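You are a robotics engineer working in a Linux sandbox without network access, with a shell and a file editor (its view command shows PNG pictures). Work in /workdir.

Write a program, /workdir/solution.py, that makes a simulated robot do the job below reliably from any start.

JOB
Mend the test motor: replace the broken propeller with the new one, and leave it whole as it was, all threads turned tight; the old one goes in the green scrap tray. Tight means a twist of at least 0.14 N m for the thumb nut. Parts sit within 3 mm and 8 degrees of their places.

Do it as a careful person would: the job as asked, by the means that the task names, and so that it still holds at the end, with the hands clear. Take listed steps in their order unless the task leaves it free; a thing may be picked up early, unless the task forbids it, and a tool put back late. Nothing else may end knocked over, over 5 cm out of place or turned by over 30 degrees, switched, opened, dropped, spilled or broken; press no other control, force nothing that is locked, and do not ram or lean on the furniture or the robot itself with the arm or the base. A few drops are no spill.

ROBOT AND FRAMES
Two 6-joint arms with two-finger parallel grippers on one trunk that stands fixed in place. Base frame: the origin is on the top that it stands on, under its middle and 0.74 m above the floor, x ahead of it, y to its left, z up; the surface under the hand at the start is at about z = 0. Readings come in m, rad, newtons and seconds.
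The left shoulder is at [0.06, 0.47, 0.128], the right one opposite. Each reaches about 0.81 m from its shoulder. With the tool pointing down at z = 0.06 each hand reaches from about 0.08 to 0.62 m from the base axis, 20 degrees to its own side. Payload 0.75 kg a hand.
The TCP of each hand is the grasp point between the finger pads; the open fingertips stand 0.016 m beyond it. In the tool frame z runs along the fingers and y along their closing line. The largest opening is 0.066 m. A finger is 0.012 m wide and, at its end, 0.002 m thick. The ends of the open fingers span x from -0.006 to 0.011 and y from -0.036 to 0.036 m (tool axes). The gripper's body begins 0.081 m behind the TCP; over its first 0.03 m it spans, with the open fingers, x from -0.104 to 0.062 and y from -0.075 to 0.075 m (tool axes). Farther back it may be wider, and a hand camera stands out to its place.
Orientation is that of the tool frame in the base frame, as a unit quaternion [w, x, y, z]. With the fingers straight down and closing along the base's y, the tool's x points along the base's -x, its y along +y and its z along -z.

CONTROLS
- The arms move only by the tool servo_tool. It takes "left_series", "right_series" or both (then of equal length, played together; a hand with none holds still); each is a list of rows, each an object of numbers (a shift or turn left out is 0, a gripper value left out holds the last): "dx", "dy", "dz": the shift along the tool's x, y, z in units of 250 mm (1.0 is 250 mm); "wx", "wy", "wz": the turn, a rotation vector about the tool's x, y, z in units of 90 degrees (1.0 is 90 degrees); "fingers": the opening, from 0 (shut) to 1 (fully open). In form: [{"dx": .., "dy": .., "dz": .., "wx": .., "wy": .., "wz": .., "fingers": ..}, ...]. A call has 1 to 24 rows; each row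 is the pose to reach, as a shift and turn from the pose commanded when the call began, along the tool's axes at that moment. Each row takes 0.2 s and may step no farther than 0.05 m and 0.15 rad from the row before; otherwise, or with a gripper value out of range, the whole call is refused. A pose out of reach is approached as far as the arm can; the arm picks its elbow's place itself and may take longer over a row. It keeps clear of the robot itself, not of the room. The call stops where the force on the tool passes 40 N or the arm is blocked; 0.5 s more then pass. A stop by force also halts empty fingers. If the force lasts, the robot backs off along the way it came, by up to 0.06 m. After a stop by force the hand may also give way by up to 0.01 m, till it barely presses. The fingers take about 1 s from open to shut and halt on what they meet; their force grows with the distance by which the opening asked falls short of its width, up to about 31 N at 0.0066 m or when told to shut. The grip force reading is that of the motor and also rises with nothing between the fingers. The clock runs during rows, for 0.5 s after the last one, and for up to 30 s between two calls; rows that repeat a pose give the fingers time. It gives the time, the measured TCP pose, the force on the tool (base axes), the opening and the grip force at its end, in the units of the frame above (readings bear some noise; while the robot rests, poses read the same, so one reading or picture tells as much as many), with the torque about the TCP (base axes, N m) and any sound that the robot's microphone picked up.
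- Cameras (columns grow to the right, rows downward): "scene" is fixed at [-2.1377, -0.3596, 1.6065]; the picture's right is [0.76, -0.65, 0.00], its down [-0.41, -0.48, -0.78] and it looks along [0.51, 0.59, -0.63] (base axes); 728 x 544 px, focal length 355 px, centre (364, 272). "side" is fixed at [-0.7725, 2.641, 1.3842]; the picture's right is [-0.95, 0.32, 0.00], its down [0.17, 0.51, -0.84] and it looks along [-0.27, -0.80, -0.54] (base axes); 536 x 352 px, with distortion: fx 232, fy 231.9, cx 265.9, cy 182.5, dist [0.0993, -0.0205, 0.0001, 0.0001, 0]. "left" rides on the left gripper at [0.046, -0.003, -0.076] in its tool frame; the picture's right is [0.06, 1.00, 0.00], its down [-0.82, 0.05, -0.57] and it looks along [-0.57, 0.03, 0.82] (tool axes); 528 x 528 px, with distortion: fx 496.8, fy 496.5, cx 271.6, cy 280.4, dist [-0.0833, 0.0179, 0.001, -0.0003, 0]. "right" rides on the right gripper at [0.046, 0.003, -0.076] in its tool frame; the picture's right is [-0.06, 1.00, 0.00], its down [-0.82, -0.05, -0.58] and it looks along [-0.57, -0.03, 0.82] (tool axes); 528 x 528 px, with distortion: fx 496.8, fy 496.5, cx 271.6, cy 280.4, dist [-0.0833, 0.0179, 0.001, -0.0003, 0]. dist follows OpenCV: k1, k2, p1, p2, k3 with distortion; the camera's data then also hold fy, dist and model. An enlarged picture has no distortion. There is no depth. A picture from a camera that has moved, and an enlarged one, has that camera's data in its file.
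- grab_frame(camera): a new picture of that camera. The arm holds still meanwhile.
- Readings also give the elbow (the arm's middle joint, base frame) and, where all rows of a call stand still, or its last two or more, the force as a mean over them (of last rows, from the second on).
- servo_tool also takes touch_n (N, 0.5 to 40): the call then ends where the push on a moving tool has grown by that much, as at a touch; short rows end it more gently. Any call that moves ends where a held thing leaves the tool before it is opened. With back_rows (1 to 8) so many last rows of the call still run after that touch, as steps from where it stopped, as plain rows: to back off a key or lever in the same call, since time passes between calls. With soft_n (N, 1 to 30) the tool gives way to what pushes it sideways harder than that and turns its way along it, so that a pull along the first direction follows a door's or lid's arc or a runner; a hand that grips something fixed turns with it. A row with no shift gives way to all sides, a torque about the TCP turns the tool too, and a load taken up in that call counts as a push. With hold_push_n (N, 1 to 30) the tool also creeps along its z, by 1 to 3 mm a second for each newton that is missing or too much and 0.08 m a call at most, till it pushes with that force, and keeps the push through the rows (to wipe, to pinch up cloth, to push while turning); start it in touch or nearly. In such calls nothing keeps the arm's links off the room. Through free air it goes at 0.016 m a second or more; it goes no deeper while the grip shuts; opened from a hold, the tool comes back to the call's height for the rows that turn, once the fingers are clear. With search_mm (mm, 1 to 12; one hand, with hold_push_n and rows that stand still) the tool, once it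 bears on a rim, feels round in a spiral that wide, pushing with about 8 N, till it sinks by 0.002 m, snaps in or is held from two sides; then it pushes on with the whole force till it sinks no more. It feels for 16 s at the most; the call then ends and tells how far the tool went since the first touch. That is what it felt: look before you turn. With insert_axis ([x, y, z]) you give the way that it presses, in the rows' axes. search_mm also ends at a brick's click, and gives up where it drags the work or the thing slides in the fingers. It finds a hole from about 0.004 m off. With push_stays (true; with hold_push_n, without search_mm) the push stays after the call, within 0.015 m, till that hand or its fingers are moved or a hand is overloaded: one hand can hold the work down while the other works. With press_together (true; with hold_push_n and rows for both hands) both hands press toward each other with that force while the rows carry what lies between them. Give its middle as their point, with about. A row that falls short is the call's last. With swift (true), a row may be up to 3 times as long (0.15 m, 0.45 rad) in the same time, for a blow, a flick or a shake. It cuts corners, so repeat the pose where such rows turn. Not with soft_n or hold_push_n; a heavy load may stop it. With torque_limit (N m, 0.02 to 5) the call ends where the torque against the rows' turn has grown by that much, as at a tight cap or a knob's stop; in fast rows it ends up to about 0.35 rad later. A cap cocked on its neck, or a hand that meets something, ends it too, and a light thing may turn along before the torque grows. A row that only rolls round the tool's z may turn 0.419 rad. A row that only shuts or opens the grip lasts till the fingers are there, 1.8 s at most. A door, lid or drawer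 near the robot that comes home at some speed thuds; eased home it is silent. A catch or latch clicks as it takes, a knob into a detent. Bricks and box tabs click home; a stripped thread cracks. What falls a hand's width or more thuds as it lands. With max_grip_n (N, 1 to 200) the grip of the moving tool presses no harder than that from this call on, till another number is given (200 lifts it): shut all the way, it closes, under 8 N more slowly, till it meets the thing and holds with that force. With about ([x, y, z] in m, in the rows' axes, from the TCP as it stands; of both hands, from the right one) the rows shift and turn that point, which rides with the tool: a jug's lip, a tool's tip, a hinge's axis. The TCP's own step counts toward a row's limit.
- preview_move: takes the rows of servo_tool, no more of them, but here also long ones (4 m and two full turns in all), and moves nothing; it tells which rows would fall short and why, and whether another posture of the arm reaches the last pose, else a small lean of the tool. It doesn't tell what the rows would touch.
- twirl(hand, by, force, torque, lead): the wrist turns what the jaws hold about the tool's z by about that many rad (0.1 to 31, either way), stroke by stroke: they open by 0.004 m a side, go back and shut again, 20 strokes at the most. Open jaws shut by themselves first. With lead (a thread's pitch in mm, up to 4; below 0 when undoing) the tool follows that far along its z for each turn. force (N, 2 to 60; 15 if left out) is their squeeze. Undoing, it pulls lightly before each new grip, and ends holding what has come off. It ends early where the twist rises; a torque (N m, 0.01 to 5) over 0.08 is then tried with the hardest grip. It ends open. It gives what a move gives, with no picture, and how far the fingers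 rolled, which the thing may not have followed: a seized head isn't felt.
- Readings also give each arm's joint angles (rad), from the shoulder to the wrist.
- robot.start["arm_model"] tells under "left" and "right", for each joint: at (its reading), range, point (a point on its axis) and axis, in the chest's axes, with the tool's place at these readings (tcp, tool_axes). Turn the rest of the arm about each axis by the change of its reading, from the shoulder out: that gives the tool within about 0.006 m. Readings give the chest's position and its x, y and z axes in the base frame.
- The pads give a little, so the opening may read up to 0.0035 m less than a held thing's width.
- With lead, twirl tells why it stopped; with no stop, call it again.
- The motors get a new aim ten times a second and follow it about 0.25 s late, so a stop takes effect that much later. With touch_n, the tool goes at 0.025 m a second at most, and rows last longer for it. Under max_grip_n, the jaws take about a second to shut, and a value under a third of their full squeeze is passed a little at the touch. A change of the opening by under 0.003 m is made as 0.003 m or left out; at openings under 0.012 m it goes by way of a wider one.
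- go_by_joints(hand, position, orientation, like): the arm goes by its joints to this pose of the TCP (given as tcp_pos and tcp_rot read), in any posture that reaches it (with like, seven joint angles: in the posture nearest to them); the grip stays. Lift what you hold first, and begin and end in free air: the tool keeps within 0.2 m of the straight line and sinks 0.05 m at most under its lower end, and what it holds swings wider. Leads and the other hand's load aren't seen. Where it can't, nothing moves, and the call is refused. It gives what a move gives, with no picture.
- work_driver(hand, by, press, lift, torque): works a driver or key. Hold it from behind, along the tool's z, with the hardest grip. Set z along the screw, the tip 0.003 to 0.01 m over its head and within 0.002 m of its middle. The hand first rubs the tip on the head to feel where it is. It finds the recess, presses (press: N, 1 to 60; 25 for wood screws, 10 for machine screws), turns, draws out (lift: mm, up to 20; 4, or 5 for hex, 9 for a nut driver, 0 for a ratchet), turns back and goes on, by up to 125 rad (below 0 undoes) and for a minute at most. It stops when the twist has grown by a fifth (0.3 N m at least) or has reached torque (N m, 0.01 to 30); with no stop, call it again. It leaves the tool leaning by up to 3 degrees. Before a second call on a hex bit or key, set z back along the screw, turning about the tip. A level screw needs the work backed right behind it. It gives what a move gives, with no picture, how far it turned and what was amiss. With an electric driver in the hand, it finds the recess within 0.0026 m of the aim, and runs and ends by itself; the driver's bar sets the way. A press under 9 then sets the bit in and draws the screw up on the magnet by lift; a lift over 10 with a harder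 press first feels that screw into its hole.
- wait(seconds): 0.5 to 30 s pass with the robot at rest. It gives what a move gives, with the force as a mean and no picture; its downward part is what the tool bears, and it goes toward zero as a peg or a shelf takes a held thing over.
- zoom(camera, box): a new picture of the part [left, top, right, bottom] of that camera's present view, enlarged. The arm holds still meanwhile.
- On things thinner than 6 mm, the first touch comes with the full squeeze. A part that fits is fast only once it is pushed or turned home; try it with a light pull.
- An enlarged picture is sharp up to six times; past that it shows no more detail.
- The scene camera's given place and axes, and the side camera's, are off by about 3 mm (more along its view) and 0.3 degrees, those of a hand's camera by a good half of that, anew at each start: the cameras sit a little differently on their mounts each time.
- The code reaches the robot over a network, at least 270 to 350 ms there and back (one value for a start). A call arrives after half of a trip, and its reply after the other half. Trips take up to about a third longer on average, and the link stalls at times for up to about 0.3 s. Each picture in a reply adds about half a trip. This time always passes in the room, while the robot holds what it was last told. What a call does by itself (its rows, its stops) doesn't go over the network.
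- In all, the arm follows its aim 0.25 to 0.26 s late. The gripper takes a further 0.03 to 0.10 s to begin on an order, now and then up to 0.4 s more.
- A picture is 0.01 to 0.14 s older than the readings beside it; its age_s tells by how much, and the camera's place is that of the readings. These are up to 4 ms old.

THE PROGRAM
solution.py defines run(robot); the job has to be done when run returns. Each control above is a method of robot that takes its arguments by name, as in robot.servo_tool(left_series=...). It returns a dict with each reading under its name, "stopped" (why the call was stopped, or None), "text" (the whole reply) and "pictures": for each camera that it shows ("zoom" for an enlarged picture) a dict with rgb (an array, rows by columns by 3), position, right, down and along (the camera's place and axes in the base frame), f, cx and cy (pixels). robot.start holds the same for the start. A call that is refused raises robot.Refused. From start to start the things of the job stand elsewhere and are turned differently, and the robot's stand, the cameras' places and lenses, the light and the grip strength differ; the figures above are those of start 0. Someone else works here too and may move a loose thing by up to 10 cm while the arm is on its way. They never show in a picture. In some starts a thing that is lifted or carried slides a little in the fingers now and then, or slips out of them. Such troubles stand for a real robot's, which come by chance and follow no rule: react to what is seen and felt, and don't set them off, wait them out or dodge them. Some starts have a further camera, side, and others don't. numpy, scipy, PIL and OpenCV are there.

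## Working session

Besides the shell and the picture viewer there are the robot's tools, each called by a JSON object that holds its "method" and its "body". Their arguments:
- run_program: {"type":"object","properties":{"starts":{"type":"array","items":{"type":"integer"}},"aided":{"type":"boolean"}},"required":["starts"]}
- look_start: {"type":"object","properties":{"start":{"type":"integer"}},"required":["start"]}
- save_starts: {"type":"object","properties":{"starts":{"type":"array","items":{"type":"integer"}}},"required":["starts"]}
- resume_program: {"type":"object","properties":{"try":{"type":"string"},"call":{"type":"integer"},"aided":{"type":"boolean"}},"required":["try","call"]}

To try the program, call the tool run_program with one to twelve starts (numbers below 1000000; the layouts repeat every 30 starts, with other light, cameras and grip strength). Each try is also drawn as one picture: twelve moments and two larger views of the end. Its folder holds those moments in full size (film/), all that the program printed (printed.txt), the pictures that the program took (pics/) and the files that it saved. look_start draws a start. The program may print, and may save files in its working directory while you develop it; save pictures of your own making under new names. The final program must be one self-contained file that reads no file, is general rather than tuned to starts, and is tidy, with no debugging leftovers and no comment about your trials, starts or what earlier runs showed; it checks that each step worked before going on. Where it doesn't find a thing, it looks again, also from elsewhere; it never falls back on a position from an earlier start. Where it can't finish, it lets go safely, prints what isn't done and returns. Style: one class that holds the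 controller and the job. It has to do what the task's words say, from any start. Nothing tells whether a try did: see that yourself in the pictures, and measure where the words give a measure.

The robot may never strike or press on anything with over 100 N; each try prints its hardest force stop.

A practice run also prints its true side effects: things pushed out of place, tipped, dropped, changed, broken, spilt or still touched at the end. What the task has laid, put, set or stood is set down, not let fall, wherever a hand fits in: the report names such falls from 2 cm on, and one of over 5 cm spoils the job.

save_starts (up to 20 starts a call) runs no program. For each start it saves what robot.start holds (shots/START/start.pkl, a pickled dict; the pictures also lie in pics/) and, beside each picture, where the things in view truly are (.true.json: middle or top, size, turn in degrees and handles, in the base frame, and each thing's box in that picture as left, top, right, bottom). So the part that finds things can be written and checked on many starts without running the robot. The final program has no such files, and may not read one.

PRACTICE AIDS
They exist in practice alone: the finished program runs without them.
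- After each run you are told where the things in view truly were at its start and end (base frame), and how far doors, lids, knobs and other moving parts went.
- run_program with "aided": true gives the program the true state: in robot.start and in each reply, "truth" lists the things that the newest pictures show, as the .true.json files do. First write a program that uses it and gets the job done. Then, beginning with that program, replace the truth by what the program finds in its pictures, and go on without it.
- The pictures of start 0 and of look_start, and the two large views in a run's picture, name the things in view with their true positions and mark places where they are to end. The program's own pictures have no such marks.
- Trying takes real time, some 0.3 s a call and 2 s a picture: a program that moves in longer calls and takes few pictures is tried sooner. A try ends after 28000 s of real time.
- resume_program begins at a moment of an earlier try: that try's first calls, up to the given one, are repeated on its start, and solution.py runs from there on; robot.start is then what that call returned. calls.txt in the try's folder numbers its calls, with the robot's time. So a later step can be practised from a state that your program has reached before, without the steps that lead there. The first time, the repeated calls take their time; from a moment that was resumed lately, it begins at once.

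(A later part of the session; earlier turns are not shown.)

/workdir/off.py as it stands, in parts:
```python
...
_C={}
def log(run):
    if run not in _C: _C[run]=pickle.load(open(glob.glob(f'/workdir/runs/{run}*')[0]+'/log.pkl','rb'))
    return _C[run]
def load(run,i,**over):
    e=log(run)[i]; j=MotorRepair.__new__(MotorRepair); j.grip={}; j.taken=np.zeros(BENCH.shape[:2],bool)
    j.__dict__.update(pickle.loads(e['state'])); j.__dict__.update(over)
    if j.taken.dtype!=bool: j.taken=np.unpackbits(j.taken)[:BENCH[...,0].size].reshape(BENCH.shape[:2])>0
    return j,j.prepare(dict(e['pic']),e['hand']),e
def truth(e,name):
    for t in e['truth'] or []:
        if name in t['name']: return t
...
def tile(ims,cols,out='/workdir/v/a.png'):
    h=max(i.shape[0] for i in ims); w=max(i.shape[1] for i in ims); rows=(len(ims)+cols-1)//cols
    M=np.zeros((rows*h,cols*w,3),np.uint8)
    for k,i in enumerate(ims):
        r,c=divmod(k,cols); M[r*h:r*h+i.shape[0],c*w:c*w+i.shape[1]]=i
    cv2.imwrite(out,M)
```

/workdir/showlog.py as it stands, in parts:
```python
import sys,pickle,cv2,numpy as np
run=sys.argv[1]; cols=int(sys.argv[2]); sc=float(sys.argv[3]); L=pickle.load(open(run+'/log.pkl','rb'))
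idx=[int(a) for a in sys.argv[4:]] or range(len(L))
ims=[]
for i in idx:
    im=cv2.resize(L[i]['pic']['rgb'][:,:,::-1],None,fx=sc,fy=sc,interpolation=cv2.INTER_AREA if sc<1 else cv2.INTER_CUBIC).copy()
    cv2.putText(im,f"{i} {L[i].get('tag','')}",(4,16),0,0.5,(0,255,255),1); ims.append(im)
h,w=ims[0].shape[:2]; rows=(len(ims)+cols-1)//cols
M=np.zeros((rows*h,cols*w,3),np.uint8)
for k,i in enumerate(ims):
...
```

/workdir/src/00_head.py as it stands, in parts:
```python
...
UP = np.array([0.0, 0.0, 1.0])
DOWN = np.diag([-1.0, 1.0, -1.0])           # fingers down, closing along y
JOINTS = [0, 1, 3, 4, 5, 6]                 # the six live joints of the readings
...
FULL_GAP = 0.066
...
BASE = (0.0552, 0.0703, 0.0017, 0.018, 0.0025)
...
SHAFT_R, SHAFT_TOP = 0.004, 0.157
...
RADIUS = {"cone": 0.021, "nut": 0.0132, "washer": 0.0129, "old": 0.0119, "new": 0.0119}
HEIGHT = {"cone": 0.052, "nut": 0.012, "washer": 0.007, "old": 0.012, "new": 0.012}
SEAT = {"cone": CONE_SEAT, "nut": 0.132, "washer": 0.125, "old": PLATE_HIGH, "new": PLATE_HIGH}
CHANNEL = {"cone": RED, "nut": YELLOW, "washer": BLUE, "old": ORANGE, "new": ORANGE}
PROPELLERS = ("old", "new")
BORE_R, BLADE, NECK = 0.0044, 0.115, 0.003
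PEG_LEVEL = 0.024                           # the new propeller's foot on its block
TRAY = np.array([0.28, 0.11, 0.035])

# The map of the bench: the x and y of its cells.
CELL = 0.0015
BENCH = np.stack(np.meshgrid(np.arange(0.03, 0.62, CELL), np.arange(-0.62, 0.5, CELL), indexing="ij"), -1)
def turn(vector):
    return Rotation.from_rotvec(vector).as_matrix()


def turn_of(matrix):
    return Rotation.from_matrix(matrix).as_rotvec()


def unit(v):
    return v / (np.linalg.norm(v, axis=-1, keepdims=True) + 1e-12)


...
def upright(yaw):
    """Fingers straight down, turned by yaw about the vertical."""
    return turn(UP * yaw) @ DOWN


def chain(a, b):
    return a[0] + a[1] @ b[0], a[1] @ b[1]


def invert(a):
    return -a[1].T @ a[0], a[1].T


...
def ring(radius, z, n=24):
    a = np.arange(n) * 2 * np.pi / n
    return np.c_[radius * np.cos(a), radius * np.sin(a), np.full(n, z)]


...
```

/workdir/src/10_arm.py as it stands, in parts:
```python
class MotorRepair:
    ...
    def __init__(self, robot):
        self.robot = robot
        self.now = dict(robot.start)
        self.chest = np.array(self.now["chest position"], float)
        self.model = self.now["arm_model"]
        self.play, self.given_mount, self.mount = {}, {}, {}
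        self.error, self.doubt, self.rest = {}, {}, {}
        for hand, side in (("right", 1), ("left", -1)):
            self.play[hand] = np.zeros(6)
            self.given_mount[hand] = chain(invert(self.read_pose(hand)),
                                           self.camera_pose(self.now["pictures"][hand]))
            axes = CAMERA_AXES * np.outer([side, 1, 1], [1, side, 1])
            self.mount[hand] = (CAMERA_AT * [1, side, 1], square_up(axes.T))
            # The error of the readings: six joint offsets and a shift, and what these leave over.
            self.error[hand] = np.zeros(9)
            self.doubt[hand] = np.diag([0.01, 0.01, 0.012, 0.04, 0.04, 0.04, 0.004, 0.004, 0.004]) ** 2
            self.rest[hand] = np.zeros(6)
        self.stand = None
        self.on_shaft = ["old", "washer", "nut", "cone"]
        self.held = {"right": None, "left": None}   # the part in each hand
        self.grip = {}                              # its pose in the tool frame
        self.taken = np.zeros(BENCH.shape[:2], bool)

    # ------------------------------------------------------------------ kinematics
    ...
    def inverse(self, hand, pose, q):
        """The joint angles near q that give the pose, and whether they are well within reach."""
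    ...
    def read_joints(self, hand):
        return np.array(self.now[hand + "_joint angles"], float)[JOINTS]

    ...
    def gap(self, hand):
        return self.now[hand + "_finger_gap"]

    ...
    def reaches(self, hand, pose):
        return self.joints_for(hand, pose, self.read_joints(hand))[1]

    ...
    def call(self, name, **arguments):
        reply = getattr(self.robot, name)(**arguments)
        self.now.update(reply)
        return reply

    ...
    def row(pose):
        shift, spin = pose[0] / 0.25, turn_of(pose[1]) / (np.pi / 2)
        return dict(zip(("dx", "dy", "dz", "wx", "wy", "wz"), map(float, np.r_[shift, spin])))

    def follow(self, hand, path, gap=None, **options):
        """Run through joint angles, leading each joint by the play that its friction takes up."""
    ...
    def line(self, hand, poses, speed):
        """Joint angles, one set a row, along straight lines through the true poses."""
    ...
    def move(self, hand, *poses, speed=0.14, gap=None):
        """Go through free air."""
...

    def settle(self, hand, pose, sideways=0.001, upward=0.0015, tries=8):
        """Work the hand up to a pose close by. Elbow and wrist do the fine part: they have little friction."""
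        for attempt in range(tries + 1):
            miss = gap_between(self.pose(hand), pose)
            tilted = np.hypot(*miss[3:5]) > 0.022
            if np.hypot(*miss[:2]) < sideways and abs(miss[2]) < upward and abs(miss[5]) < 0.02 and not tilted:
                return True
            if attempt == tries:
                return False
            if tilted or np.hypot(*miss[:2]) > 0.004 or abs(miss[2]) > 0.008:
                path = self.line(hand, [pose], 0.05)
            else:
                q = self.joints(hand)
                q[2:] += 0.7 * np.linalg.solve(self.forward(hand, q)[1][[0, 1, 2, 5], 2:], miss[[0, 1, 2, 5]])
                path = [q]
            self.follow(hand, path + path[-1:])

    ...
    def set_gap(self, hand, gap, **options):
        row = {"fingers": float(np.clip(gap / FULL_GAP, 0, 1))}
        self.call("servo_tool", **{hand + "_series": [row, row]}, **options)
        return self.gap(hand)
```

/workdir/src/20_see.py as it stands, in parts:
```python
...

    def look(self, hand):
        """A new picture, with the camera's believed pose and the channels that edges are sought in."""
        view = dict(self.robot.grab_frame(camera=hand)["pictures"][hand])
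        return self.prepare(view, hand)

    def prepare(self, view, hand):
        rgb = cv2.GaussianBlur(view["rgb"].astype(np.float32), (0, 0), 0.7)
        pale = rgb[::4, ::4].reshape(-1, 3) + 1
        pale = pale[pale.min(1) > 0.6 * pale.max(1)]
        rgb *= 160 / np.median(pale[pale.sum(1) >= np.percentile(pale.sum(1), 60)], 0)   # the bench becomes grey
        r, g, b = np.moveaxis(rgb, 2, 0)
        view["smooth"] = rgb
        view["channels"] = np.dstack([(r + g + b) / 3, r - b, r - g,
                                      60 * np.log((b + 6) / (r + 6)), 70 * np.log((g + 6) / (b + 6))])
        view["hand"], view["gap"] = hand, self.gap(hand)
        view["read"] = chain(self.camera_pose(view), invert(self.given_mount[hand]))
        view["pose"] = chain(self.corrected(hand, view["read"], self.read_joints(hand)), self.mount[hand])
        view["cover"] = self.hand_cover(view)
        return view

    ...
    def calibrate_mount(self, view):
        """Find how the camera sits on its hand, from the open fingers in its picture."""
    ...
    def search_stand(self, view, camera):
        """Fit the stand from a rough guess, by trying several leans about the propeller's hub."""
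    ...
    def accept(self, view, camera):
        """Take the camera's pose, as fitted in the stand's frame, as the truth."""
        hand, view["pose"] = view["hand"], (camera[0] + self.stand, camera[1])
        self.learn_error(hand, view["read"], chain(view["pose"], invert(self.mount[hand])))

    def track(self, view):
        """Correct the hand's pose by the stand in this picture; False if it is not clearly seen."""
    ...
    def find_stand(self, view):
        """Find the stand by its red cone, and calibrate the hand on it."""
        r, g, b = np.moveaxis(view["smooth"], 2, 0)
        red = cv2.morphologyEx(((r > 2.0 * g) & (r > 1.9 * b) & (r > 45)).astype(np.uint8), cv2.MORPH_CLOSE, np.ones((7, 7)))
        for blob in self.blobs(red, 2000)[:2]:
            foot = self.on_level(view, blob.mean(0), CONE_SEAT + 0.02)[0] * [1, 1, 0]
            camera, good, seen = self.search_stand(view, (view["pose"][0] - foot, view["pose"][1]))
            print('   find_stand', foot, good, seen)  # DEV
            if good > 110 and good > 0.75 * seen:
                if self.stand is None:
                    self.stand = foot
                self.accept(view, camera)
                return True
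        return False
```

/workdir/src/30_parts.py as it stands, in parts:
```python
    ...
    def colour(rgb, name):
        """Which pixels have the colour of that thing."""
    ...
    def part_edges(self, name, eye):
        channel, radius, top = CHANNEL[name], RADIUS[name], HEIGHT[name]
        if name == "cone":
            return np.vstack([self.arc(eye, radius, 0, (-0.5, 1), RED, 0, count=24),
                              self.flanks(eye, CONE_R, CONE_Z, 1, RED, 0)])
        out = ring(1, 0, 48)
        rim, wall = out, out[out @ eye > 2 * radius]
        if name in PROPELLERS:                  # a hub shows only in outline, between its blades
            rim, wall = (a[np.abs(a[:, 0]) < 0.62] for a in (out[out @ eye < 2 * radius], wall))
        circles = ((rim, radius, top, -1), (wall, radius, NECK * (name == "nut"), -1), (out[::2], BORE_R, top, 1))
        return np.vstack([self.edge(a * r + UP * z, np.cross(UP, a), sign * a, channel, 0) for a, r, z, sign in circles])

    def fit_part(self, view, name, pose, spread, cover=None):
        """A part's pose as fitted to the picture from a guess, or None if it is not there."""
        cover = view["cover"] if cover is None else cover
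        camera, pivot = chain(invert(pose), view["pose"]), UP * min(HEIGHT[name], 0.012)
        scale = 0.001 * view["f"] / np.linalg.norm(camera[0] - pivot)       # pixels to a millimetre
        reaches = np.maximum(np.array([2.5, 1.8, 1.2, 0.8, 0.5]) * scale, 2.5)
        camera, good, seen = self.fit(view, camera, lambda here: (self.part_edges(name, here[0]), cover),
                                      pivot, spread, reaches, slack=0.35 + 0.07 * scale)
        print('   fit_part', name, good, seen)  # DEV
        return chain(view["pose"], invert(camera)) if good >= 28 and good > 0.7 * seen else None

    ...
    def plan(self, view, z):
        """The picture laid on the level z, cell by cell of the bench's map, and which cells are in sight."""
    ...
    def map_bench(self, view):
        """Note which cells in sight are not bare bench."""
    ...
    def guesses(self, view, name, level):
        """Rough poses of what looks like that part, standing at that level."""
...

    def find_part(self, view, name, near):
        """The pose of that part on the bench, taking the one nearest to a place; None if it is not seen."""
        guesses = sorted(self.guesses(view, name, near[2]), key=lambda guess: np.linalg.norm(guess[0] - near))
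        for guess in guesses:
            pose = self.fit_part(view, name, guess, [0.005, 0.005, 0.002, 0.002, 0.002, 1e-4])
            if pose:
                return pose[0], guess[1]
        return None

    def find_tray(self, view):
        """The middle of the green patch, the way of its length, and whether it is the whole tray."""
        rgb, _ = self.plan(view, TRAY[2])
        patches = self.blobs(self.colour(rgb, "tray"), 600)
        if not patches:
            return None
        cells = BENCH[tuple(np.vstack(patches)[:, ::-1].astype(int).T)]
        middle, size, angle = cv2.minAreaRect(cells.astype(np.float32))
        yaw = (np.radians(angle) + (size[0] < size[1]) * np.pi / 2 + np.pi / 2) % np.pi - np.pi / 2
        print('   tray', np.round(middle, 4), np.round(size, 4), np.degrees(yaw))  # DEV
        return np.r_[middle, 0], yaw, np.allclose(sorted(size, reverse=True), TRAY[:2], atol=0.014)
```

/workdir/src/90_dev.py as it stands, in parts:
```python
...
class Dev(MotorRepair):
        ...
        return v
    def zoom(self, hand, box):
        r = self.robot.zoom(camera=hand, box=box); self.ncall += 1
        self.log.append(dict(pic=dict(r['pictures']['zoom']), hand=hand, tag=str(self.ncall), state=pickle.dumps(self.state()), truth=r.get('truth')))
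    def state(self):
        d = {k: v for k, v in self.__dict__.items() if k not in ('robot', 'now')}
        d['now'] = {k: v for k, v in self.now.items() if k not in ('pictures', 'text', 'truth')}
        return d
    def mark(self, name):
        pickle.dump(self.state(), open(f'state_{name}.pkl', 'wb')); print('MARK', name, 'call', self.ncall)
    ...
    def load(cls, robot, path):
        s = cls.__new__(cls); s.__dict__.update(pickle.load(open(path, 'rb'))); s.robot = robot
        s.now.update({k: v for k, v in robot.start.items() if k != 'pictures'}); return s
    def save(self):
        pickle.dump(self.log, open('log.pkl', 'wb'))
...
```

```bash
cd /workdir; python3 - <<'E'
h=open('src/00_head.py').read()
h=h.replace('''PROPELLERS = ("old", "new")
''','''TITLE = {"cone": "spinner cone", "nut": "thumb nut", "washer": "washer",
         "old": "broken propeller", "new": "new propeller"}
PROPELLERS = ("old", "new")
''')
h=h.replace('''# The map of the bench''','''GRIP = (np.array([0.0025, 0, 0.0182]), DOWN)    # a part in the fingers: the tips end just above its foot
CARRY = 0.19                                # TCP height at which a held part clears the shaft
PITCH, THREAD = 0.00125, 0.008              # of the nut: its lead, and its way from loose to home
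SWEEP = 2.8                                 # the wrist rolls this far to either side

# The map of the bench''')
h=h.replace('''def chain(a, b):''','''def yaw_of(axes):
    """The hand's turn about the vertical, in the range through which its wrist rolls."""
    return (np.arctan2(-axes[0, 1], axes[1, 1]) + 2.3) % (2 * np.pi) - 2.3


def raised(pose, by):
    return pose[0] + UP * by, pose[1]


def chain(a, b):''')
open('src/00_head.py','w').write(h)
a=open('src/10_arm.py').read()
a=a.replace('''        self.taken = np.zeros(BENCH.shape[:2], bool)
''','''        self.place = {}                             # where each loose thing was last
        self.taken = np.zeros(BENCH.shape[:2], bool)
        self.calibrated = set()
''')
a=a.replace('''    def settle(self''','''    def highest(self, hand, place, axes):
        """The pose at this place, or as little below it as is within reach and clear of the stand; else None."""
        near = self.stand is not None and np.hypot(*(place - self.stand)[:2]) < 0.145
        for z in np.arange(place[2], CARRY - 0.012 if near else 0.1, -0.005):
            if self.reaches(hand, (np.r_[place[:2], z], axes)):
                return np.r_[place[:2], z], axes
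        return None

    def travel(self, hand, goal, gap=None):
        """Go to a pose by way of the carrying height."""
        here, ways = self.pose(hand), []
        for share in np.linspace(0, 1, 5):
            place = here[0] + (goal[0] - here[0]) * share
            yaw = yaw_of(here[1]) + (yaw_of(goal[1]) - yaw_of(here[1])) * share
            ways.append(self.highest(hand, np.r_[place[:2], max(place[2], CARRY)], upright(yaw)))
        self.move(hand, *filter(None, ways), goal, gap=gap)

    def settle(self''')
open('src/10_arm.py','w').write(a)
s=open('src/30_parts.py').read()
s=s.replace('''        out = ring(1, 0, 48)
''','''        out = ring(1, 0, 48)
        if name not in PROPELLERS:              # in a ratio of colours, blur draws the outline in a little
            radius -= 0.001 * np.linalg.norm(eye)
''')
i=s.index('    def find_part(')
s=s[:i]+'''    def find_part(self, view, name, near):
        """The part that is nearest to a place on the bench, as fitted to the picture; None if it is not seen."""
        for guess in sorted(self.guesses(view, name, near[2]), key=lambda g: np.linalg.norm(g[0] - near)):
            pose = self.fit_part(view, name, guess, [0.005, 0.005, 0.002, 0.002, 0.002, 1e-4], share=0.6)
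            if pose:
                return pose[0], guess[1]
        return None

    def find_tray(self, view):
        """The pose of the rectangle that best matches the green in sight, and whether the picture pins it down."""
        rgb, seen = self.plan(view, TRAY[2])
        green = self.colour(rgb, "tray")
        if green.sum() < 600:
            return None, False
        votes, best = (2.0 * green - seen).astype(np.float32), (-np.inf, None)
        pivot, box = np.argwhere(green).mean(0)[::-1], tuple(int(n) for n in TRAY[1::-1] / CELL)
        for angle in np.arange(-45, 46):
            spin = cv2.getRotationMatrix2D(tuple(pivot), -float(angle), 1)
            sums = cv2.boxFilter(cv2.warpAffine(votes, spin, votes.shape[::-1]), -1, box, normalize=False,
                                 borderType=cv2.BORDER_CONSTANT)
            cell = cv2.invertAffineTransform(spin) @ np.r_[np.argwhere(sums > sums.max() - 10).mean(0)[::-1], 1]
            pose = np.r_[BENCH[0, 0] + cell[::-1] * CELL, 0], turn(UP * np.radians(angle))
            best = max(best, (sums.max(), pose), key=lambda b: b[0])
        x, y = np.moveaxis(np.abs((BENCH - best[1][0][:2]) @ best[1][1][:2, :2]) - TRAY[:2] / 2, 2, 0)
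        end = seen & ~green & (x > 0) & (x < 0.015) & (y < 0)
        print('   tray', np.round(best[1][0], 4), np.degrees(turn_of(best[1][1]))[2], best[0], green.sum(), end.sum())  # DEV
        return best[1], best[0] > max(3000, 0.8 * green.sum()) and end.sum() > 250
'''
s=s.replace("def fit_part(self, view, name, pose, spread, cover=None):","def fit_part(self, view, name, pose, spread, cover=None, share=0.75):").replace("good >= 28 and good > 0.7 * seen","good >= 26 and good > share * seen")
open('src/30_parts.py','w').write(s)
s=open('src/20_see.py').read()
s=s.replace('''        return self.prepare(view, hand)

''','''        self.prepare(view, hand)
        if hand not in self.calibrated and self.gap(hand) > FULL_GAP - 0.0005:
            self.calibrate_mount(view)
        return view

''')
s=s.replace('''            self.prepare(view, hand)
        return good >= 58''','''            self.calibrated.add(hand)
            self.prepare(view, hand)
        print('   mount', hand, good, np.round(mount[0] * 1000, 2))  # DEV''')
s=s.replace('''        r, g, b = np.moveaxis(view["smooth"], 2, 0)
        red = cv2.morphologyEx(((r > 2.0 * g) & (r > 1.9 * b) & (r > 45)).astype(np.uint8), cv2.MORPH_CLOSE, np.ones((7, 7)))
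''','''        red = cv2.morphologyEx(self.colour(view["smooth"], "cone").astype(np.uint8), cv2.MORPH_CLOSE, np.ones((7, 7)))
''')
open('src/20_see.py','w').write(s)
E
cat > src/40_bench.py <<'E'

    # ----------------------------------------------------------- work on the bench

    def obstacles(self):
        """Points (x, y, height) of the stand and of all that lies on the bench."""
        cells = BENCH[::3, ::3][self.taken[::3, ::3]]
        base = np.mgrid[-1:1:16j, -1:1:16j].reshape(2, -1).T * BASE[:2]
        stand = [np.c_[base, np.full(len(base), BASE[3])], ring(0.036, 0.07), ring(0.022, SHAFT_TOP)]
        if self.on_shaft:
            stand.append(np.linspace([-0.012, -BLADE, 0.125], [-0.012, BLADE, 0.125], 30))
        return np.vstack([np.c_[cells, np.full(len(cells), 0.036)], np.vstack(stand) + self.stand])

    @staticmethod
    def opening(name):
        return min(2 * RADIUS[name] + 0.021, FULL_GAP)

    def room(self, points, place, yaw, name):
        """By how much the open hand, down at a part, and the part itself clear these points."""
        x, y, height = ((points - place) @ turn(UP * yaw)).T
        reach = self.opening(name) / 2 + 0.002 + np.clip(0.92 * height, 0, 0.05)
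        fingers = np.maximum(np.abs(x) - 0.016, np.abs(y) - reach)
        body = np.where(height > 0.085, np.max([-0.065 - x, x - 0.107, np.abs(y) - 0.08], 0), 1)
        part = np.maximum(np.abs(x) - (BLADE if name in PROPELLERS else RADIUS[name]), np.abs(y) - RADIUS[name])
        return np.where(height > -0.005, np.min([fingers, body, part], 0), 1).min()

    def free_place(self, name):
        """A free place for a part: before the stand, and for the old propeller within both hands' reach."""
        relay = name == "old"
        wish = self.stand + ([-0.17, 0.105, 0] if relay else [-0.17, -0.02, 0])
        spots = np.mgrid[0.12:0.45:0.005, -0.52:wish[1] + (0.06 if relay else 0.035):0.005, 0:1].reshape(3, -1).T
        spots, points = spots[np.argsort(np.linalg.norm(spots - wish, axis=1))], self.obstacles()
        for margin in (0.014, 0.008, 0.003):
            for spot in spots:
                if self.room(points, spot, 0, name) > margin and all(
                        self.reaches(hand, (spot + offset, DOWN)) for hand in ("right", "left")[:1 + relay]
                        for offset in ([-0.008, 0, 0.02], [0.008, 0, 0.11])):
                    return spot
        raise RuntimeError(f"there is no room for the {TITLE[name]}")

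    def view_of(self, hand, place, height=0.2):
        """Go to where the hand's camera looks down on a place and take a picture; None if it is out of reach."""
        for back in (0.04, 0.02, 0, -0.02, 0.07, 0.11):
            pose = self.highest(hand, np.r_[place[0] - back, place[1], height], DOWN)
            if pose:
                self.travel(hand, pose)
                view = self.look(hand)
                self.map_bench(view)
                return view
        return None

    def seek(self, hand, name):
        """Look for a loose part where it was last, then all round there."""
        last = self.place[name]
        around = [(0, 0), (-0.08, 0), (0, -0.12), (0, 0.12), (0.12, 0), (-0.1, -0.14), (-0.1, 0.14),
                  (0.12, -0.14), (0.12, 0.14), (0, -0.26), (0, 0.26)]
        for offset in around:
            view = self.view_of(hand, last + np.r_[offset, 0])
            pose = view and self.find_part(view, name, last)
            if pose:
                self.place[name] = pose[0]
                return pose
        raise RuntimeError(f"the {TITLE[name]} is nowhere to be seen")

    def grasp_for(self, hand, name, pose):
        """The hand's pose for taking a part: across a propeller's hub, else at the turn that has most room."""
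        points = self.obstacles()
        points = points[(points[:, 2] != 0.036) | (np.hypot(*(points - pose[0])[:, :2].T) > 2.4 * RADIUS[name])]
        if name in PROPELLERS:
            yaws = [turn_of(pose[1])[2]]
        else:
            yaws = sorted(np.radians([0, 30, -30, 60, -60, 90, -90, 135, 180]),
                          key=lambda yaw: -min(self.room(points, pose[0], yaw, name), 0.004))
        for yaw in yaws:
            grasp = chain((pose[0], turn(UP * yaw)), invert(GRIP))
            if self.reaches(hand, grasp) and self.room(points[points[:, 2] != 0.036], pose[0], yaw, "washer") > 0:
                return grasp
        raise RuntimeError(f"the {hand} hand cannot get at the {TITLE[name]}")

    def holds(self, hand, name):
        return abs(self.gap(hand) - 2 * RADIUS[name] + 0.001) < 0.004

    def take(self, hand, name):
        """Shut the fingers on a part."""
        self.set_gap(hand, 0, max_grip_n=200)
        if not self.holds(hand, name):
            raise RuntimeError(f"the fingers missed the {TITLE[name]}")
        self.held[hand], self.grip[hand] = name, GRIP

    def let_go(self, hand, gap):
        self.set_gap(hand, gap)
        self.held[hand] = None

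    def pick(self, hand, name):
        """Find a loose part and take it up."""
        pose = self.seek(hand, name)
        hover = max(HEIGHT[name] + 0.008, 0.036)
        self.travel(hand, raised(self.grasp_for(hand, name, pose), hover), gap=self.opening(name))
        pose = self.find_part(self.look(hand), name, pose[0])
        if not pose:
            raise RuntimeError(f"the {TITLE[name]} is not where it was")
        self.place[name], grasp = pose[0], self.grasp_for(hand, name, pose)
        if np.hypot(*(grasp[0] - self.pose(hand)[0])[:2]) > 0.02:
            raise RuntimeError(f"the {TITLE[name]} has been moved")
        self.follow(hand, self.line(hand, [raised(grasp, hover - 0.01), raised(grasp, 0.004)], 0.04), touch_n=12)
        pose = self.fit_part(self.look(hand), name, pose, [0.003, 0.003, 0.002, 0.002, 0.002, 1e-4], share=0.6)
        if not pose:
            raise RuntimeError(f"the {TITLE[name]} is not between the fingers")
        self.settle(hand, (pose[0] - grasp[1] @ GRIP[0], grasp[1]), sideways=0.0015, upward=0.001, tries=5)
        self.take(hand, name)
        if self.shift(hand, np.arange(1, 6)[:, None] * 0.006 * UP):
            raise RuntimeError(f"the {TITLE[name]} did not come up")

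    def set_down(self, hand, pose, gap):
        """Lower the held part to this pose till it touches, let go and rise."""
        goal = chain(pose, invert(self.grip[hand]))
        self.move(hand, raised(goal, 0.06))
        self.move(hand, raised(goal, 0.014), speed=0.08)
        self.shift(hand, np.arange(1, 9)[:, None] * -0.0035 * UP, touch_n=6)
        foot = chain(self.pose(hand), self.grip[hand])[0]
        if foot[2] > pose[0][2] + 0.007:
            self.shift(hand, np.arange(1, 7)[:, None] * -0.0035 * UP, touch_n=8)
            foot = chain(self.pose(hand), self.grip[hand])[0]
        if foot[2] > pose[0][2] + 0.012:
            raise RuntimeError(f"something is under the {TITLE[self.held[hand]]}")
        self.place[self.held[hand]] = np.r_[foot[:2], pose[0][2]]
        self.let_go(hand, gap)
        self.move(hand, raised(self.pose(hand), 0.06), speed=0.08)

    def park(self, name):
        """Stand the right hand's part on a free place, which is looked at first."""
        for _ in range(4):
            spot = self.free_place(name)
            self.travel("right", self.highest("right", spot + UP * CARRY, DOWN))
            view = self.look("right")
            self.fit_grip(view)
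            self.map_bench(view)
            if self.room(self.obstacles(), spot, 0, name) > 0.002:
                break
        else:
            raise RuntimeError(f"there is no room for the {TITLE[name]}")
        self.grip["right"] = self.grip["right"][0], DOWN
        self.set_down("right", (spot, np.eye(3)), self.opening(name))
        self.taken |= np.linalg.norm(BENCH - self.place[name][:2], axis=2) < RADIUS[name]

    def locate_tray(self):
        """Look at the tray with the left hand, from where it is thought to be."""
        for offset in ((0, 0), (0, 0), (-0.05, 0), (0, 0.1), (0, -0.1), (0.08, 0)):
            view = self.view_of("left", self.place["tray"] + np.r_[offset, 0] - [0.13, 0, 0], 0.26)
            pose, sure = self.find_tray(view) if view else (None, False)
            if pose:
                self.place["tray"] = pose[0]
            if sure:
                return pose, view
        raise RuntimeError("the scrap tray is nowhere to be seen")

    def lay_in_tray(self):
        pose, view = self.locate_tray()
        self.fit_grip(view)
        self.grip["left"] = self.grip["left"][0], DOWN
        self.travel("left", raised(chain(pose, invert(self.grip["left"])), 0.09))
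        self.set_down("left", raised(pose, 0.004), 2 * RADIUS["old"] + 0.007)
E
cat > src/50_shaft.py <<'E'

    # ------------------------------------------------------------ work on the shaft

    def watch(self):
        """A picture from the right hand, with the hand's pose corrected by the stand and the held part measured."""
        view = self.look("right")
        view["grip"] = bool(self.held["right"]) and self.fit_grip(view)
        view["tracked"] = self.track(view)
        return view

    def on_axis(self, name, z):
        """A part's pose on the shaft, with its foot at that height."""
        return self.stand + UP * z, turn(UP * -np.pi / 2 * (name in PROPELLERS))

    def face_stand(self, axes, gap=None):
        """Come before the stand and make sure of the hand's pose there."""
        for offset in ([-0.05, 0, 0.195], [-0.08, 0, 0.195], [-0.07, -0.04, 0.195]):
            self.travel("right", (self.stand + offset, axes), gap)
            if self.watch()["tracked"]:
                return
        raise RuntimeError("the test stand is not clearly seen")

    def close_in(self, name, z, grip=GRIP):
        """Bring the open fingers round a part on the shaft."""
        goal = chain(self.on_axis(name, z), invert(grip))
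        self.face_stand(DOWN, self.opening(name))
        above = np.r_[goal[0][:2], CARRY], goal[1]
        self.move("right", above, raised(goal, 0.018), speed=0.08)
        self.watch()
        self.move("right", raised(goal, 0.002), speed=0.04)
        self.watch()
        self.settle("right", goal)

    def draw_off(self, name):
        """Pull the held part straight up, clear of the shaft."""
        rise = SHAFT_TOP + 0.012 - chain(self.pose("right"), self.grip["right"])[0][2]
        stopped = self.shift("right", np.linspace(0, rise, int(rise / 0.005) + 2)[1:, None] * UP)
        if stopped or chain(self.pose("right"), self.grip["right"])[0][2] < SHAFT_TOP + 0.002:
            raise RuntimeError(f"the {TITLE[name]} did not come off")
        self.on_shaft.remove(name)

    def stroke(self, to, aim, gap, step=0.41, **options):
        """Set the fingers, then roll the wrist to that angle while the TCP is eased towards the aim."""
        place, axes = self.pose("right")
        by, shift = to - self.read_joints("right")[5], axes.T @ np.clip(aim - place, -0.004, 0.004) * 0.7
        shares = np.linspace(0, 1, int(abs(by) / step) + 2)
        rows = [dict(self.row((shift * share, np.eye(3))), wz=float(by * share / (np.pi / 2)),
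                     fingers=gap / FULL_GAP) for share in shares]
        return self.call("servo_tool", right_series=rows, **options)["stopped"]

    def unscrew(self):
        """Turn the nut off its thread, stroke by stroke; it ends in the fingers."""
        grip = np.array([0, 0, 0.0205]), DOWN
        self.close_in("nut", SEAT["nut"], grip)
        foot, lead = SEAT["nut"], PITCH * SWEEP / np.pi
        for count in range(1, 15):
            self.stroke(SWEEP, self.stand + UP * (foot + grip[0][2]), 0.038)
            foot = min(foot + lead, SEAT["nut"] + THREAD + 0.001)
            self.stroke(-SWEEP, self.pose("right")[0] + UP * lead, 0, max_grip_n=200)
            if not self.holds("right", "nut"):
                raise RuntimeError("the fingers missed the thumb nut")
            if count * lead > THREAD:
                before = self.pose("right")[0][2]
                self.shift("right", [UP * 0.004, UP * 0.008])
                if self.pose("right")[0][2] > before + 0.003:
                    self.held["right"], self.grip["right"] = "nut", grip
                    return
                self.shift("right", [UP * -0.004, UP * -0.008])
        raise RuntimeError("the thumb nut does not come off its thread")

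    def take_off(self, name):
        if name == "nut":
            self.unscrew()
        else:
            self.close_in(name, SEAT[name])
            self.take("right", name)
        self.draw_off(name)

    def over_shaft(self, name):
        """Hold the part just above the shaft's tip, true to its axis."""
        self.face_stand(DOWN)
        self.move("right", chain(self.on_axis(name, SHAFT_TOP + 0.013), invert(self.grip["right"])), speed=0.08)
        self.watch()
        goal = chain(self.on_axis(name, SHAFT_TOP + 0.005), invert(self.grip["right"]))
        self.settle("right", goal, upward=0.002)

    def foot(self):
        return chain(self.pose("right"), self.grip["right"])[0][2]

    def press(self, force, **options):
        return self.call("servo_tool", right_series=[{}] * 3, hold_push_n=force, **options)
E
cat > src/60_job.py <<'E'

    # --------------------------------------------------------------------- the job

    def rest_left(self):
        place = self.pose("left")[0]
        if place[1] < 0.3:
            self.travel("left", (np.array([0.22, 0.32, 0.27]), DOWN), FULL_GAP)

    def survey(self):
        """Find the test stand, calibrate the right hand on it, and map the bench before it."""
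        self.rest_left()
        for x, y in ((0.24, -0.09), (0.22, -0.15), (0.24, -0.03), (0.2, -0.09), (0.3, -0.12), (0.24, -0.24)):
            self.move("right", (np.array([x, y, 0.25]), DOWN), gap=FULL_GAP)
            if self.find_stand(self.look("right")):
                break
        else:
            raise RuntimeError("the test stand is nowhere to be seen")
        for aside in (-0.22, -0.1, 0.04):
            y = self.stand[1] + aside
            self.view_of("right", np.array([0.23 + 0.227 * y, y, 0]), 0.22)
        self.place["new"] = self.stand + [-0.06, -0.2, PEG_LEVEL]
        self.place["tray"] = self.stand + [-0.04, 0.23, 0]

    def calibrate_left(self):
        for offset in ([-0.15, 0.12, 0.2], [-0.12, 0.15, 0.2], [-0.17, 0.09, 0.18]):
            pose = self.highest("left", self.stand + offset, upright(np.arctan2(-offset[1], -offset[0])))
            self.travel("left", pose, FULL_GAP)
            view = self.look("left")
            camera, good, seen = self.search_stand(view, (view["pose"][0] - self.stand, view["pose"][1]))
            print('   left', good, seen)  # DEV
            if good > 70 and good > 0.75 * seen:
                return self.accept(view, camera)
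        raise RuntimeError("the left hand does not see the test stand")
E
python3 - <<'E'
d=open('/workdir/src/90_dev.py').read()
i=d.index('    def look(self'); k=d.index('    def zoom(self')
d=d[:i]+'''    def look(self, hand):
        self.ncall = getattr(self, 'ncall', 0) + 1
        real = self.robot; log = self.log; me = self
        class Spy:
            def grab_frame(s, camera):
                r = real.grab_frame(camera=camera)
                raw = dict(r['pictures'][camera]); raw['png'] = cv2.imencode('.png', raw.pop('rgb'), [cv2.IMWRITE_PNG_COMPRESSION, 1])[1]
                log.append(dict(pic=raw, hand=hand, tag=str(me.ncall), state=pickle.dumps(me.state()), truth=r.get('truth')))
                print(f'#{me.ncall} look {len(log) - 1}')
                return r
        self.robot = Spy()
        try: return super().look(hand)
        finally: self.robot = real
    def fit_grip(self, view):
        ok = super().fit_grip(view); h = view['hand']; g = self.grip[h]
        print('   grip', ok, self.held[h], g[0] * 1000, 'lean', np.degrees(g[1][:2, 2]), 'yaw', np.degrees(np.arctan2(g[1][1, 0], -g[1][0, 0])).round(1))
        self.truth(TITLE[self.held[h]])
        return ok
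'''+d[k:]
d=d.replace("        d['now'] = ","        d['taken'] = np.packbits(self.taken)\n        d['now'] = ")
d=d.replace("s.robot = robot\n","s.robot = robot\n        s.taken = np.unpackbits(s.taken)[:BENCH[..., 0].size].reshape(BENCH.shape[:2]) > 0\n")
open('/workdir/src/90_dev.py','w').write(d)
o=open('/workdir/off.py').read()
o=o.replace("    return _C[run]\n","    for e in _C[run]:\n        if 'png' in e['pic']: e['pic']['rgb']=cv2.imdecode(e['pic'].pop('png'),1)\n    return _C[run]\n")
open('/workdir/off.py','w').write(o)
open('/workdir/showlog.py','w').write('''import sys
from off import *
run=sys.argv[1]; cols=int(sys.argv[2]); sc=float(sys.argv[3]); L=log(run)
idx=[int(a) for a in sys.argv[4:]] or range(len(L)); ims=[]
for i in idx:
    im=cv2.resize(L[i]['pic']['rgb'][:,:,::-1],None,fx=sc,fy=sc,interpolation=cv2.INTER_AREA if sc<1 else cv2.INTER_CUBIC).copy()
    cv2.putText(im,f"{i} #{L[i].get('tag','')}",(4,16),0,0.5,(0,255,255),1); ims.append(im)
tile(ims,cols)
''')
E
cat > x8.py <<'E'
def experiment(robot):
    j=Dev(robot)
    j.survey(); print('stand',j.stand); j.mark('s')
    for name in ('cone','nut','washer','old'):
        j.take_off(name); j.mark('off_'+name); j.park(name); print('PLACE',name,j.place[name]*1000); j.mark('park_'+name)
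    j.view_of('right',j.place['new'])
    j.calibrate_left(); j.mark('left')
    j.pick('left','old'); j.mark('lpick')
    j.lay_in_tray(); j.locate_tray(); j.truth('broken'); j.rest_left(); j.mark('tray')
    j.pick('right','new'); j.mark('new')
    j.over_shaft('new'); j.watch(); j.mark('over')
E
./mk.sh x8.py; python3 -c "import solution"
```

```text
(no output)
```

{"method": "run_program", "body": {"starts": [0], "aided": true}}

```text
start 0: the program ran to its end; ended at 9 s after 4 calls; force stops 0; side effects: none; picture: runs/018_start0/film.png
truly, at the start (base frame, m): drive plate middle [0.39, -0.04, 0.111], turned -90.0 degrees; new propeller middle [0.262, -0.224, 0.03], turned 34.0 degrees; spinner cone middle [0.39, -0.04, 0.154], turned -90.0 degrees; broken propeller middle [0.39, -0.033, 0.119], turned -90.0 degrees; scrap top [0.35, 0.19, 0.004], turned -90.0 degrees; peg block middle [0.262, -0.224, 0.016], turned 34.0 degrees; green scrap tray middle [0.35, 0.19, 0.018], turned -90.0 degrees; motor test stand middle [0.39, -0.04, 0.079], turned -90.0 degrees; receiver pack middle [0.32, 0.36, 0.015], turned -86.0 degrees; leaflet middle [0.609, -0.009, 0.133], turned -92.0 degrees; radio receiver middle [0.44, 0.36, 0.01], turned -93.0 degrees
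truly, at the end (base frame, m): new propeller middle [0.262, -0.224, 0.03], turned 34.0 degrees; spinner cone middle [0.39, -0.04, 0.154], turned -90.0 degrees; broken propeller middle [0.39, -0.033, 0.119], turned -90.0 degrees; scrap top [0.35, 0.19, 0.004], turned -90.0 degrees; peg block middle [0.262, -0.224, 0.016], turned 34.0 degrees; receiver pack middle [0.32, 0.36, 0.015], turned -86.0 degrees; green scrap tray middle [0.35, 0.19, 0.018], turned -90.0 degrees; radio receiver middle [0.44, 0.36, 0.01], turned -93.0 degrees; small parts board middle [0.26, 0.572, 0.012], turned -90.0 degrees; motor test stand middle [0.39, -0.04, 0.079], turned -90.0 degrees; radio bay middle [0.42, 0.57, 0.041], turned -90.0 degrees
#1 [4] servo l14  p=[217.8 321.9 271.4] r=[-1.1 -0.4 -0.2] F=[1.9, -3.6, 2.3] Tz=0.05 gap=66.0 gf=0.0 j7=0.742 
#2 [6] servo r5  p=[243.1 -92.7 246.5] r=[-0.6  0.   0.3] F=[-2.9, -5.9, -2.7] Tz=0.07 gap=66.0 gf=0.1 j7=1.115 
#3 look 0
   mount right 72 [ 47.16   2.93 -77.07]
   find_stand [ 0.38 -0.04  0.  ] 193 199
#4 [9] servo r10  p=[-246.6 -199.   220.4] r=[ 0.  -0.2 -0.9] F=[-0.1, -0.5, -3.1] Tz=-0.07 gap=66.0 gf=0.1 j7=1.229 hardest press of base, trunk or arm so far: 43 N | stops so far: 1 | stopped in row 10 (right hand): the arm was blocked (upper arm on something outside); the commanded pose is now the measured one
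Traceback (most recent call last):
  File "solution.py", line 1077, in run
    experiment(robot)
    ~~~~~~~~~~^^^^^^^
  File "solution.py", line 1083, in experiment
    j.survey(); print('stand',j.stand); j.mark('s')
    ~~~~~~~~^^
  File "solution.py", line 1007, in survey
    self.view_of("right", np.array([0.23 + 0.227 * y, y, 0]), 0.22)
    ~~~~~~~~~~~~^^^^^^^^^^^^^^^^^^^^^^^^^^^^^^^^^^^^^^^^^^^^^^^^^^^
  File "solution.py", line 780, in view_of
    self.travel(hand, pose)
    ~~~~~~~~~~~^^^^^^^^^^^^
  File "solution.py", line 292, in travel
    self.move(hand, *filter(None, ways), goal, gap=gap)
    ~~~~~~~~~^^^^^^^^^^^^^^^^^^^^^^^^^^^^^^^^^^^^^^^^^^
  File "solution.py", line 273, in move
    raise RuntimeError(f"the {hand} hand met something on its way")
RuntimeError: the right hand met something on its way
```

```bash
cd /workdir; cat runs/018_start0/calls.txt | cut -c1-600; ls runs/018_start0/film
```

```text
1 3.7 s servo_tool
2 5.6 s servo_tool
3 6.0 s grab_frame
4 9.2 s servo_tool
00_0s.png
01_0s.png
02_0s.png
03_6s.png
04_6s.png
05_6s.png
06_6s.png
07_6s.png
08_6s.png
09_9s.png
10_9s.png
11_9s.png
```

View /workdir/runs/018_start0/film.png

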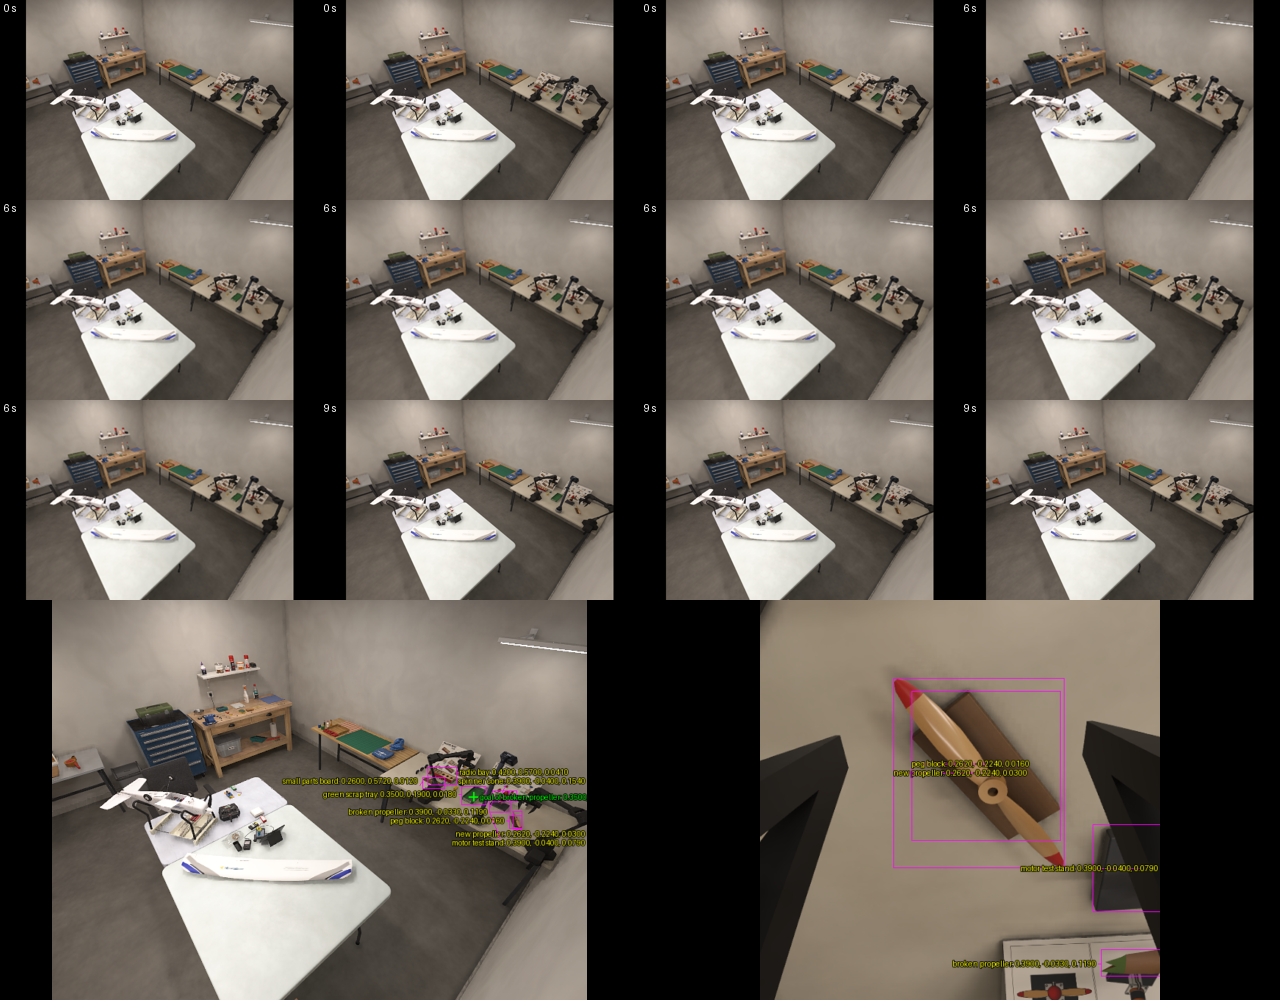

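```bash
cd /workdir; cat > t4.py <<'E'
from off import *
j,v,e=load('018',0); h='right'
m=j.model[h]; print(np.array(m['point']),np.array(m['axis']),m['range'],m['at'])
def elbow(q):
    rot,shift=np.eye(3),j.chest
    for angle,k in list(zip(q,JOINTS))[:2]:
        axis,point=unit(np.array(m['axis'][k])),np.array(m['point'][k]); step=cv2.Rodrigues(axis*(angle-m['at'][k]))[0]
        shift,rot=shift+rot@(point-step@point),rot@step
    return rot@m['point'][3]+shift
for p in [(0.137,-0.24,0.22),(0.16,-0.2,0.22),(0.19,-0.22,0.19),(0.19,-0.296,0.19),(0.19,-0.296,0.043),(0.15,-0.296,0.19),(0.267,-0.337,0.19),(0.227,-0.337,0.2),(0.34,-0.393,0.19),(0.30,-0.393,0.2),(0.22,-0.24,0.2),(0.3,-0.187,0.288)]:
    q,ok=j.inverse(h,(np.array(p),DOWN),j.read_joints(h)); print(p,ok,q,np.round(elbow(q)*1000))
E
python3 t4.py; python3 - <<'E'
import cv2
a=[cv2.resize(cv2.imread(f'/workdir/runs/018_start0/film/{f}')[150:420,540:728],None,fx=3.5,fy=3.5,interpolation=cv2.INTER_CUBIC) for f in('00_0s.png','11_9s.png')]
import numpy as np
cv2.imwrite('/workdir/v/a.png',np.hstack(a))
E
```

```text
[[ 0.06 -0.47 -0.05]
 [ 0.06 -0.47  0.  ]
 [ 0.06 -0.47  0.  ]
 [ 0.11 -0.41  0.29]
 [ 0.24 -0.26  0.34]
 [ 0.3  -0.18  0.36]
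 [ 0.3  -0.19  0.25]] [[ 0.    0.    1.  ]
 [-0.76  0.65  0.  ]
 [ 0.    0.    0.  ]
 [-0.76  0.65  0.  ]
 [ 0.63  0.74  0.22]
 [-0.76  0.65  0.  ]
 [-0.01 -0.01 -1.  ]] [[-3.05433, 3.05433], [-1.81514, 1.22173], [0.0, 0.0], [0.03491, 3.10669], [-3.05433, 3.05433], [-1.8326, 2.19911], [-3.05433, 3.05433]] [0.86621, 0.07645, 0.0, 1.27653, 0.00175, 1.80816, 0.86062]
(0.137, -0.24, 0.22) True [ 1.25 -0.38  1.98  0.    1.54  1.25] [  42. -524.  429.]
(0.16, -0.2, 0.22) True [ 1.22 -0.23  1.85  0.    1.52  1.21] [  56. -481.  434.]
(0.19, -0.22, 0.19) True [ 1.09 -0.25  1.96  0.    1.42  1.09] [  53. -483.  434.]
(0.19, -0.296, 0.19) True [ 0.93 -0.46  2.15  0.    1.46  0.93] [  11. -535.  423.]
(0.19, -0.296, 0.043) True [ 0.93 -0.24  2.5   0.    0.88  0.93] [  51. -481.  434.]
(0.15, -0.296, 0.19) True [ 1.09 -0.54  2.2   0.    1.48  1.09] [  13. -561.  416.]
(0.267, -0.337, 0.19) True [ 0.57 -0.36  2.07  0.    1.44  0.57] [  17. -498.  430.]
(0.227, -0.337, 0.2) True [ 0.67 -0.48  2.12  0.    1.5   0.67] [  -7. -523.  422.]
(0.34, -0.393, 0.19) True [ 0.27 -0.22  1.93  0.    1.42  0.27] [  54. -472.  434.]
(0.3, -0.393, 0.2) True [ 0.31 -0.35  2.02  0.    1.47  0.31] [  16. -484.  430.]
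(0.22, -0.24, 0.2) True [ 0.96 -0.25  1.94  0.    1.46  0.96] [  50. -485.  433.]
(0.3, -0.187, 0.288) True [0.87 0.06 1.29 0.   1.79 0.87] [ 110. -410.  424.]
```

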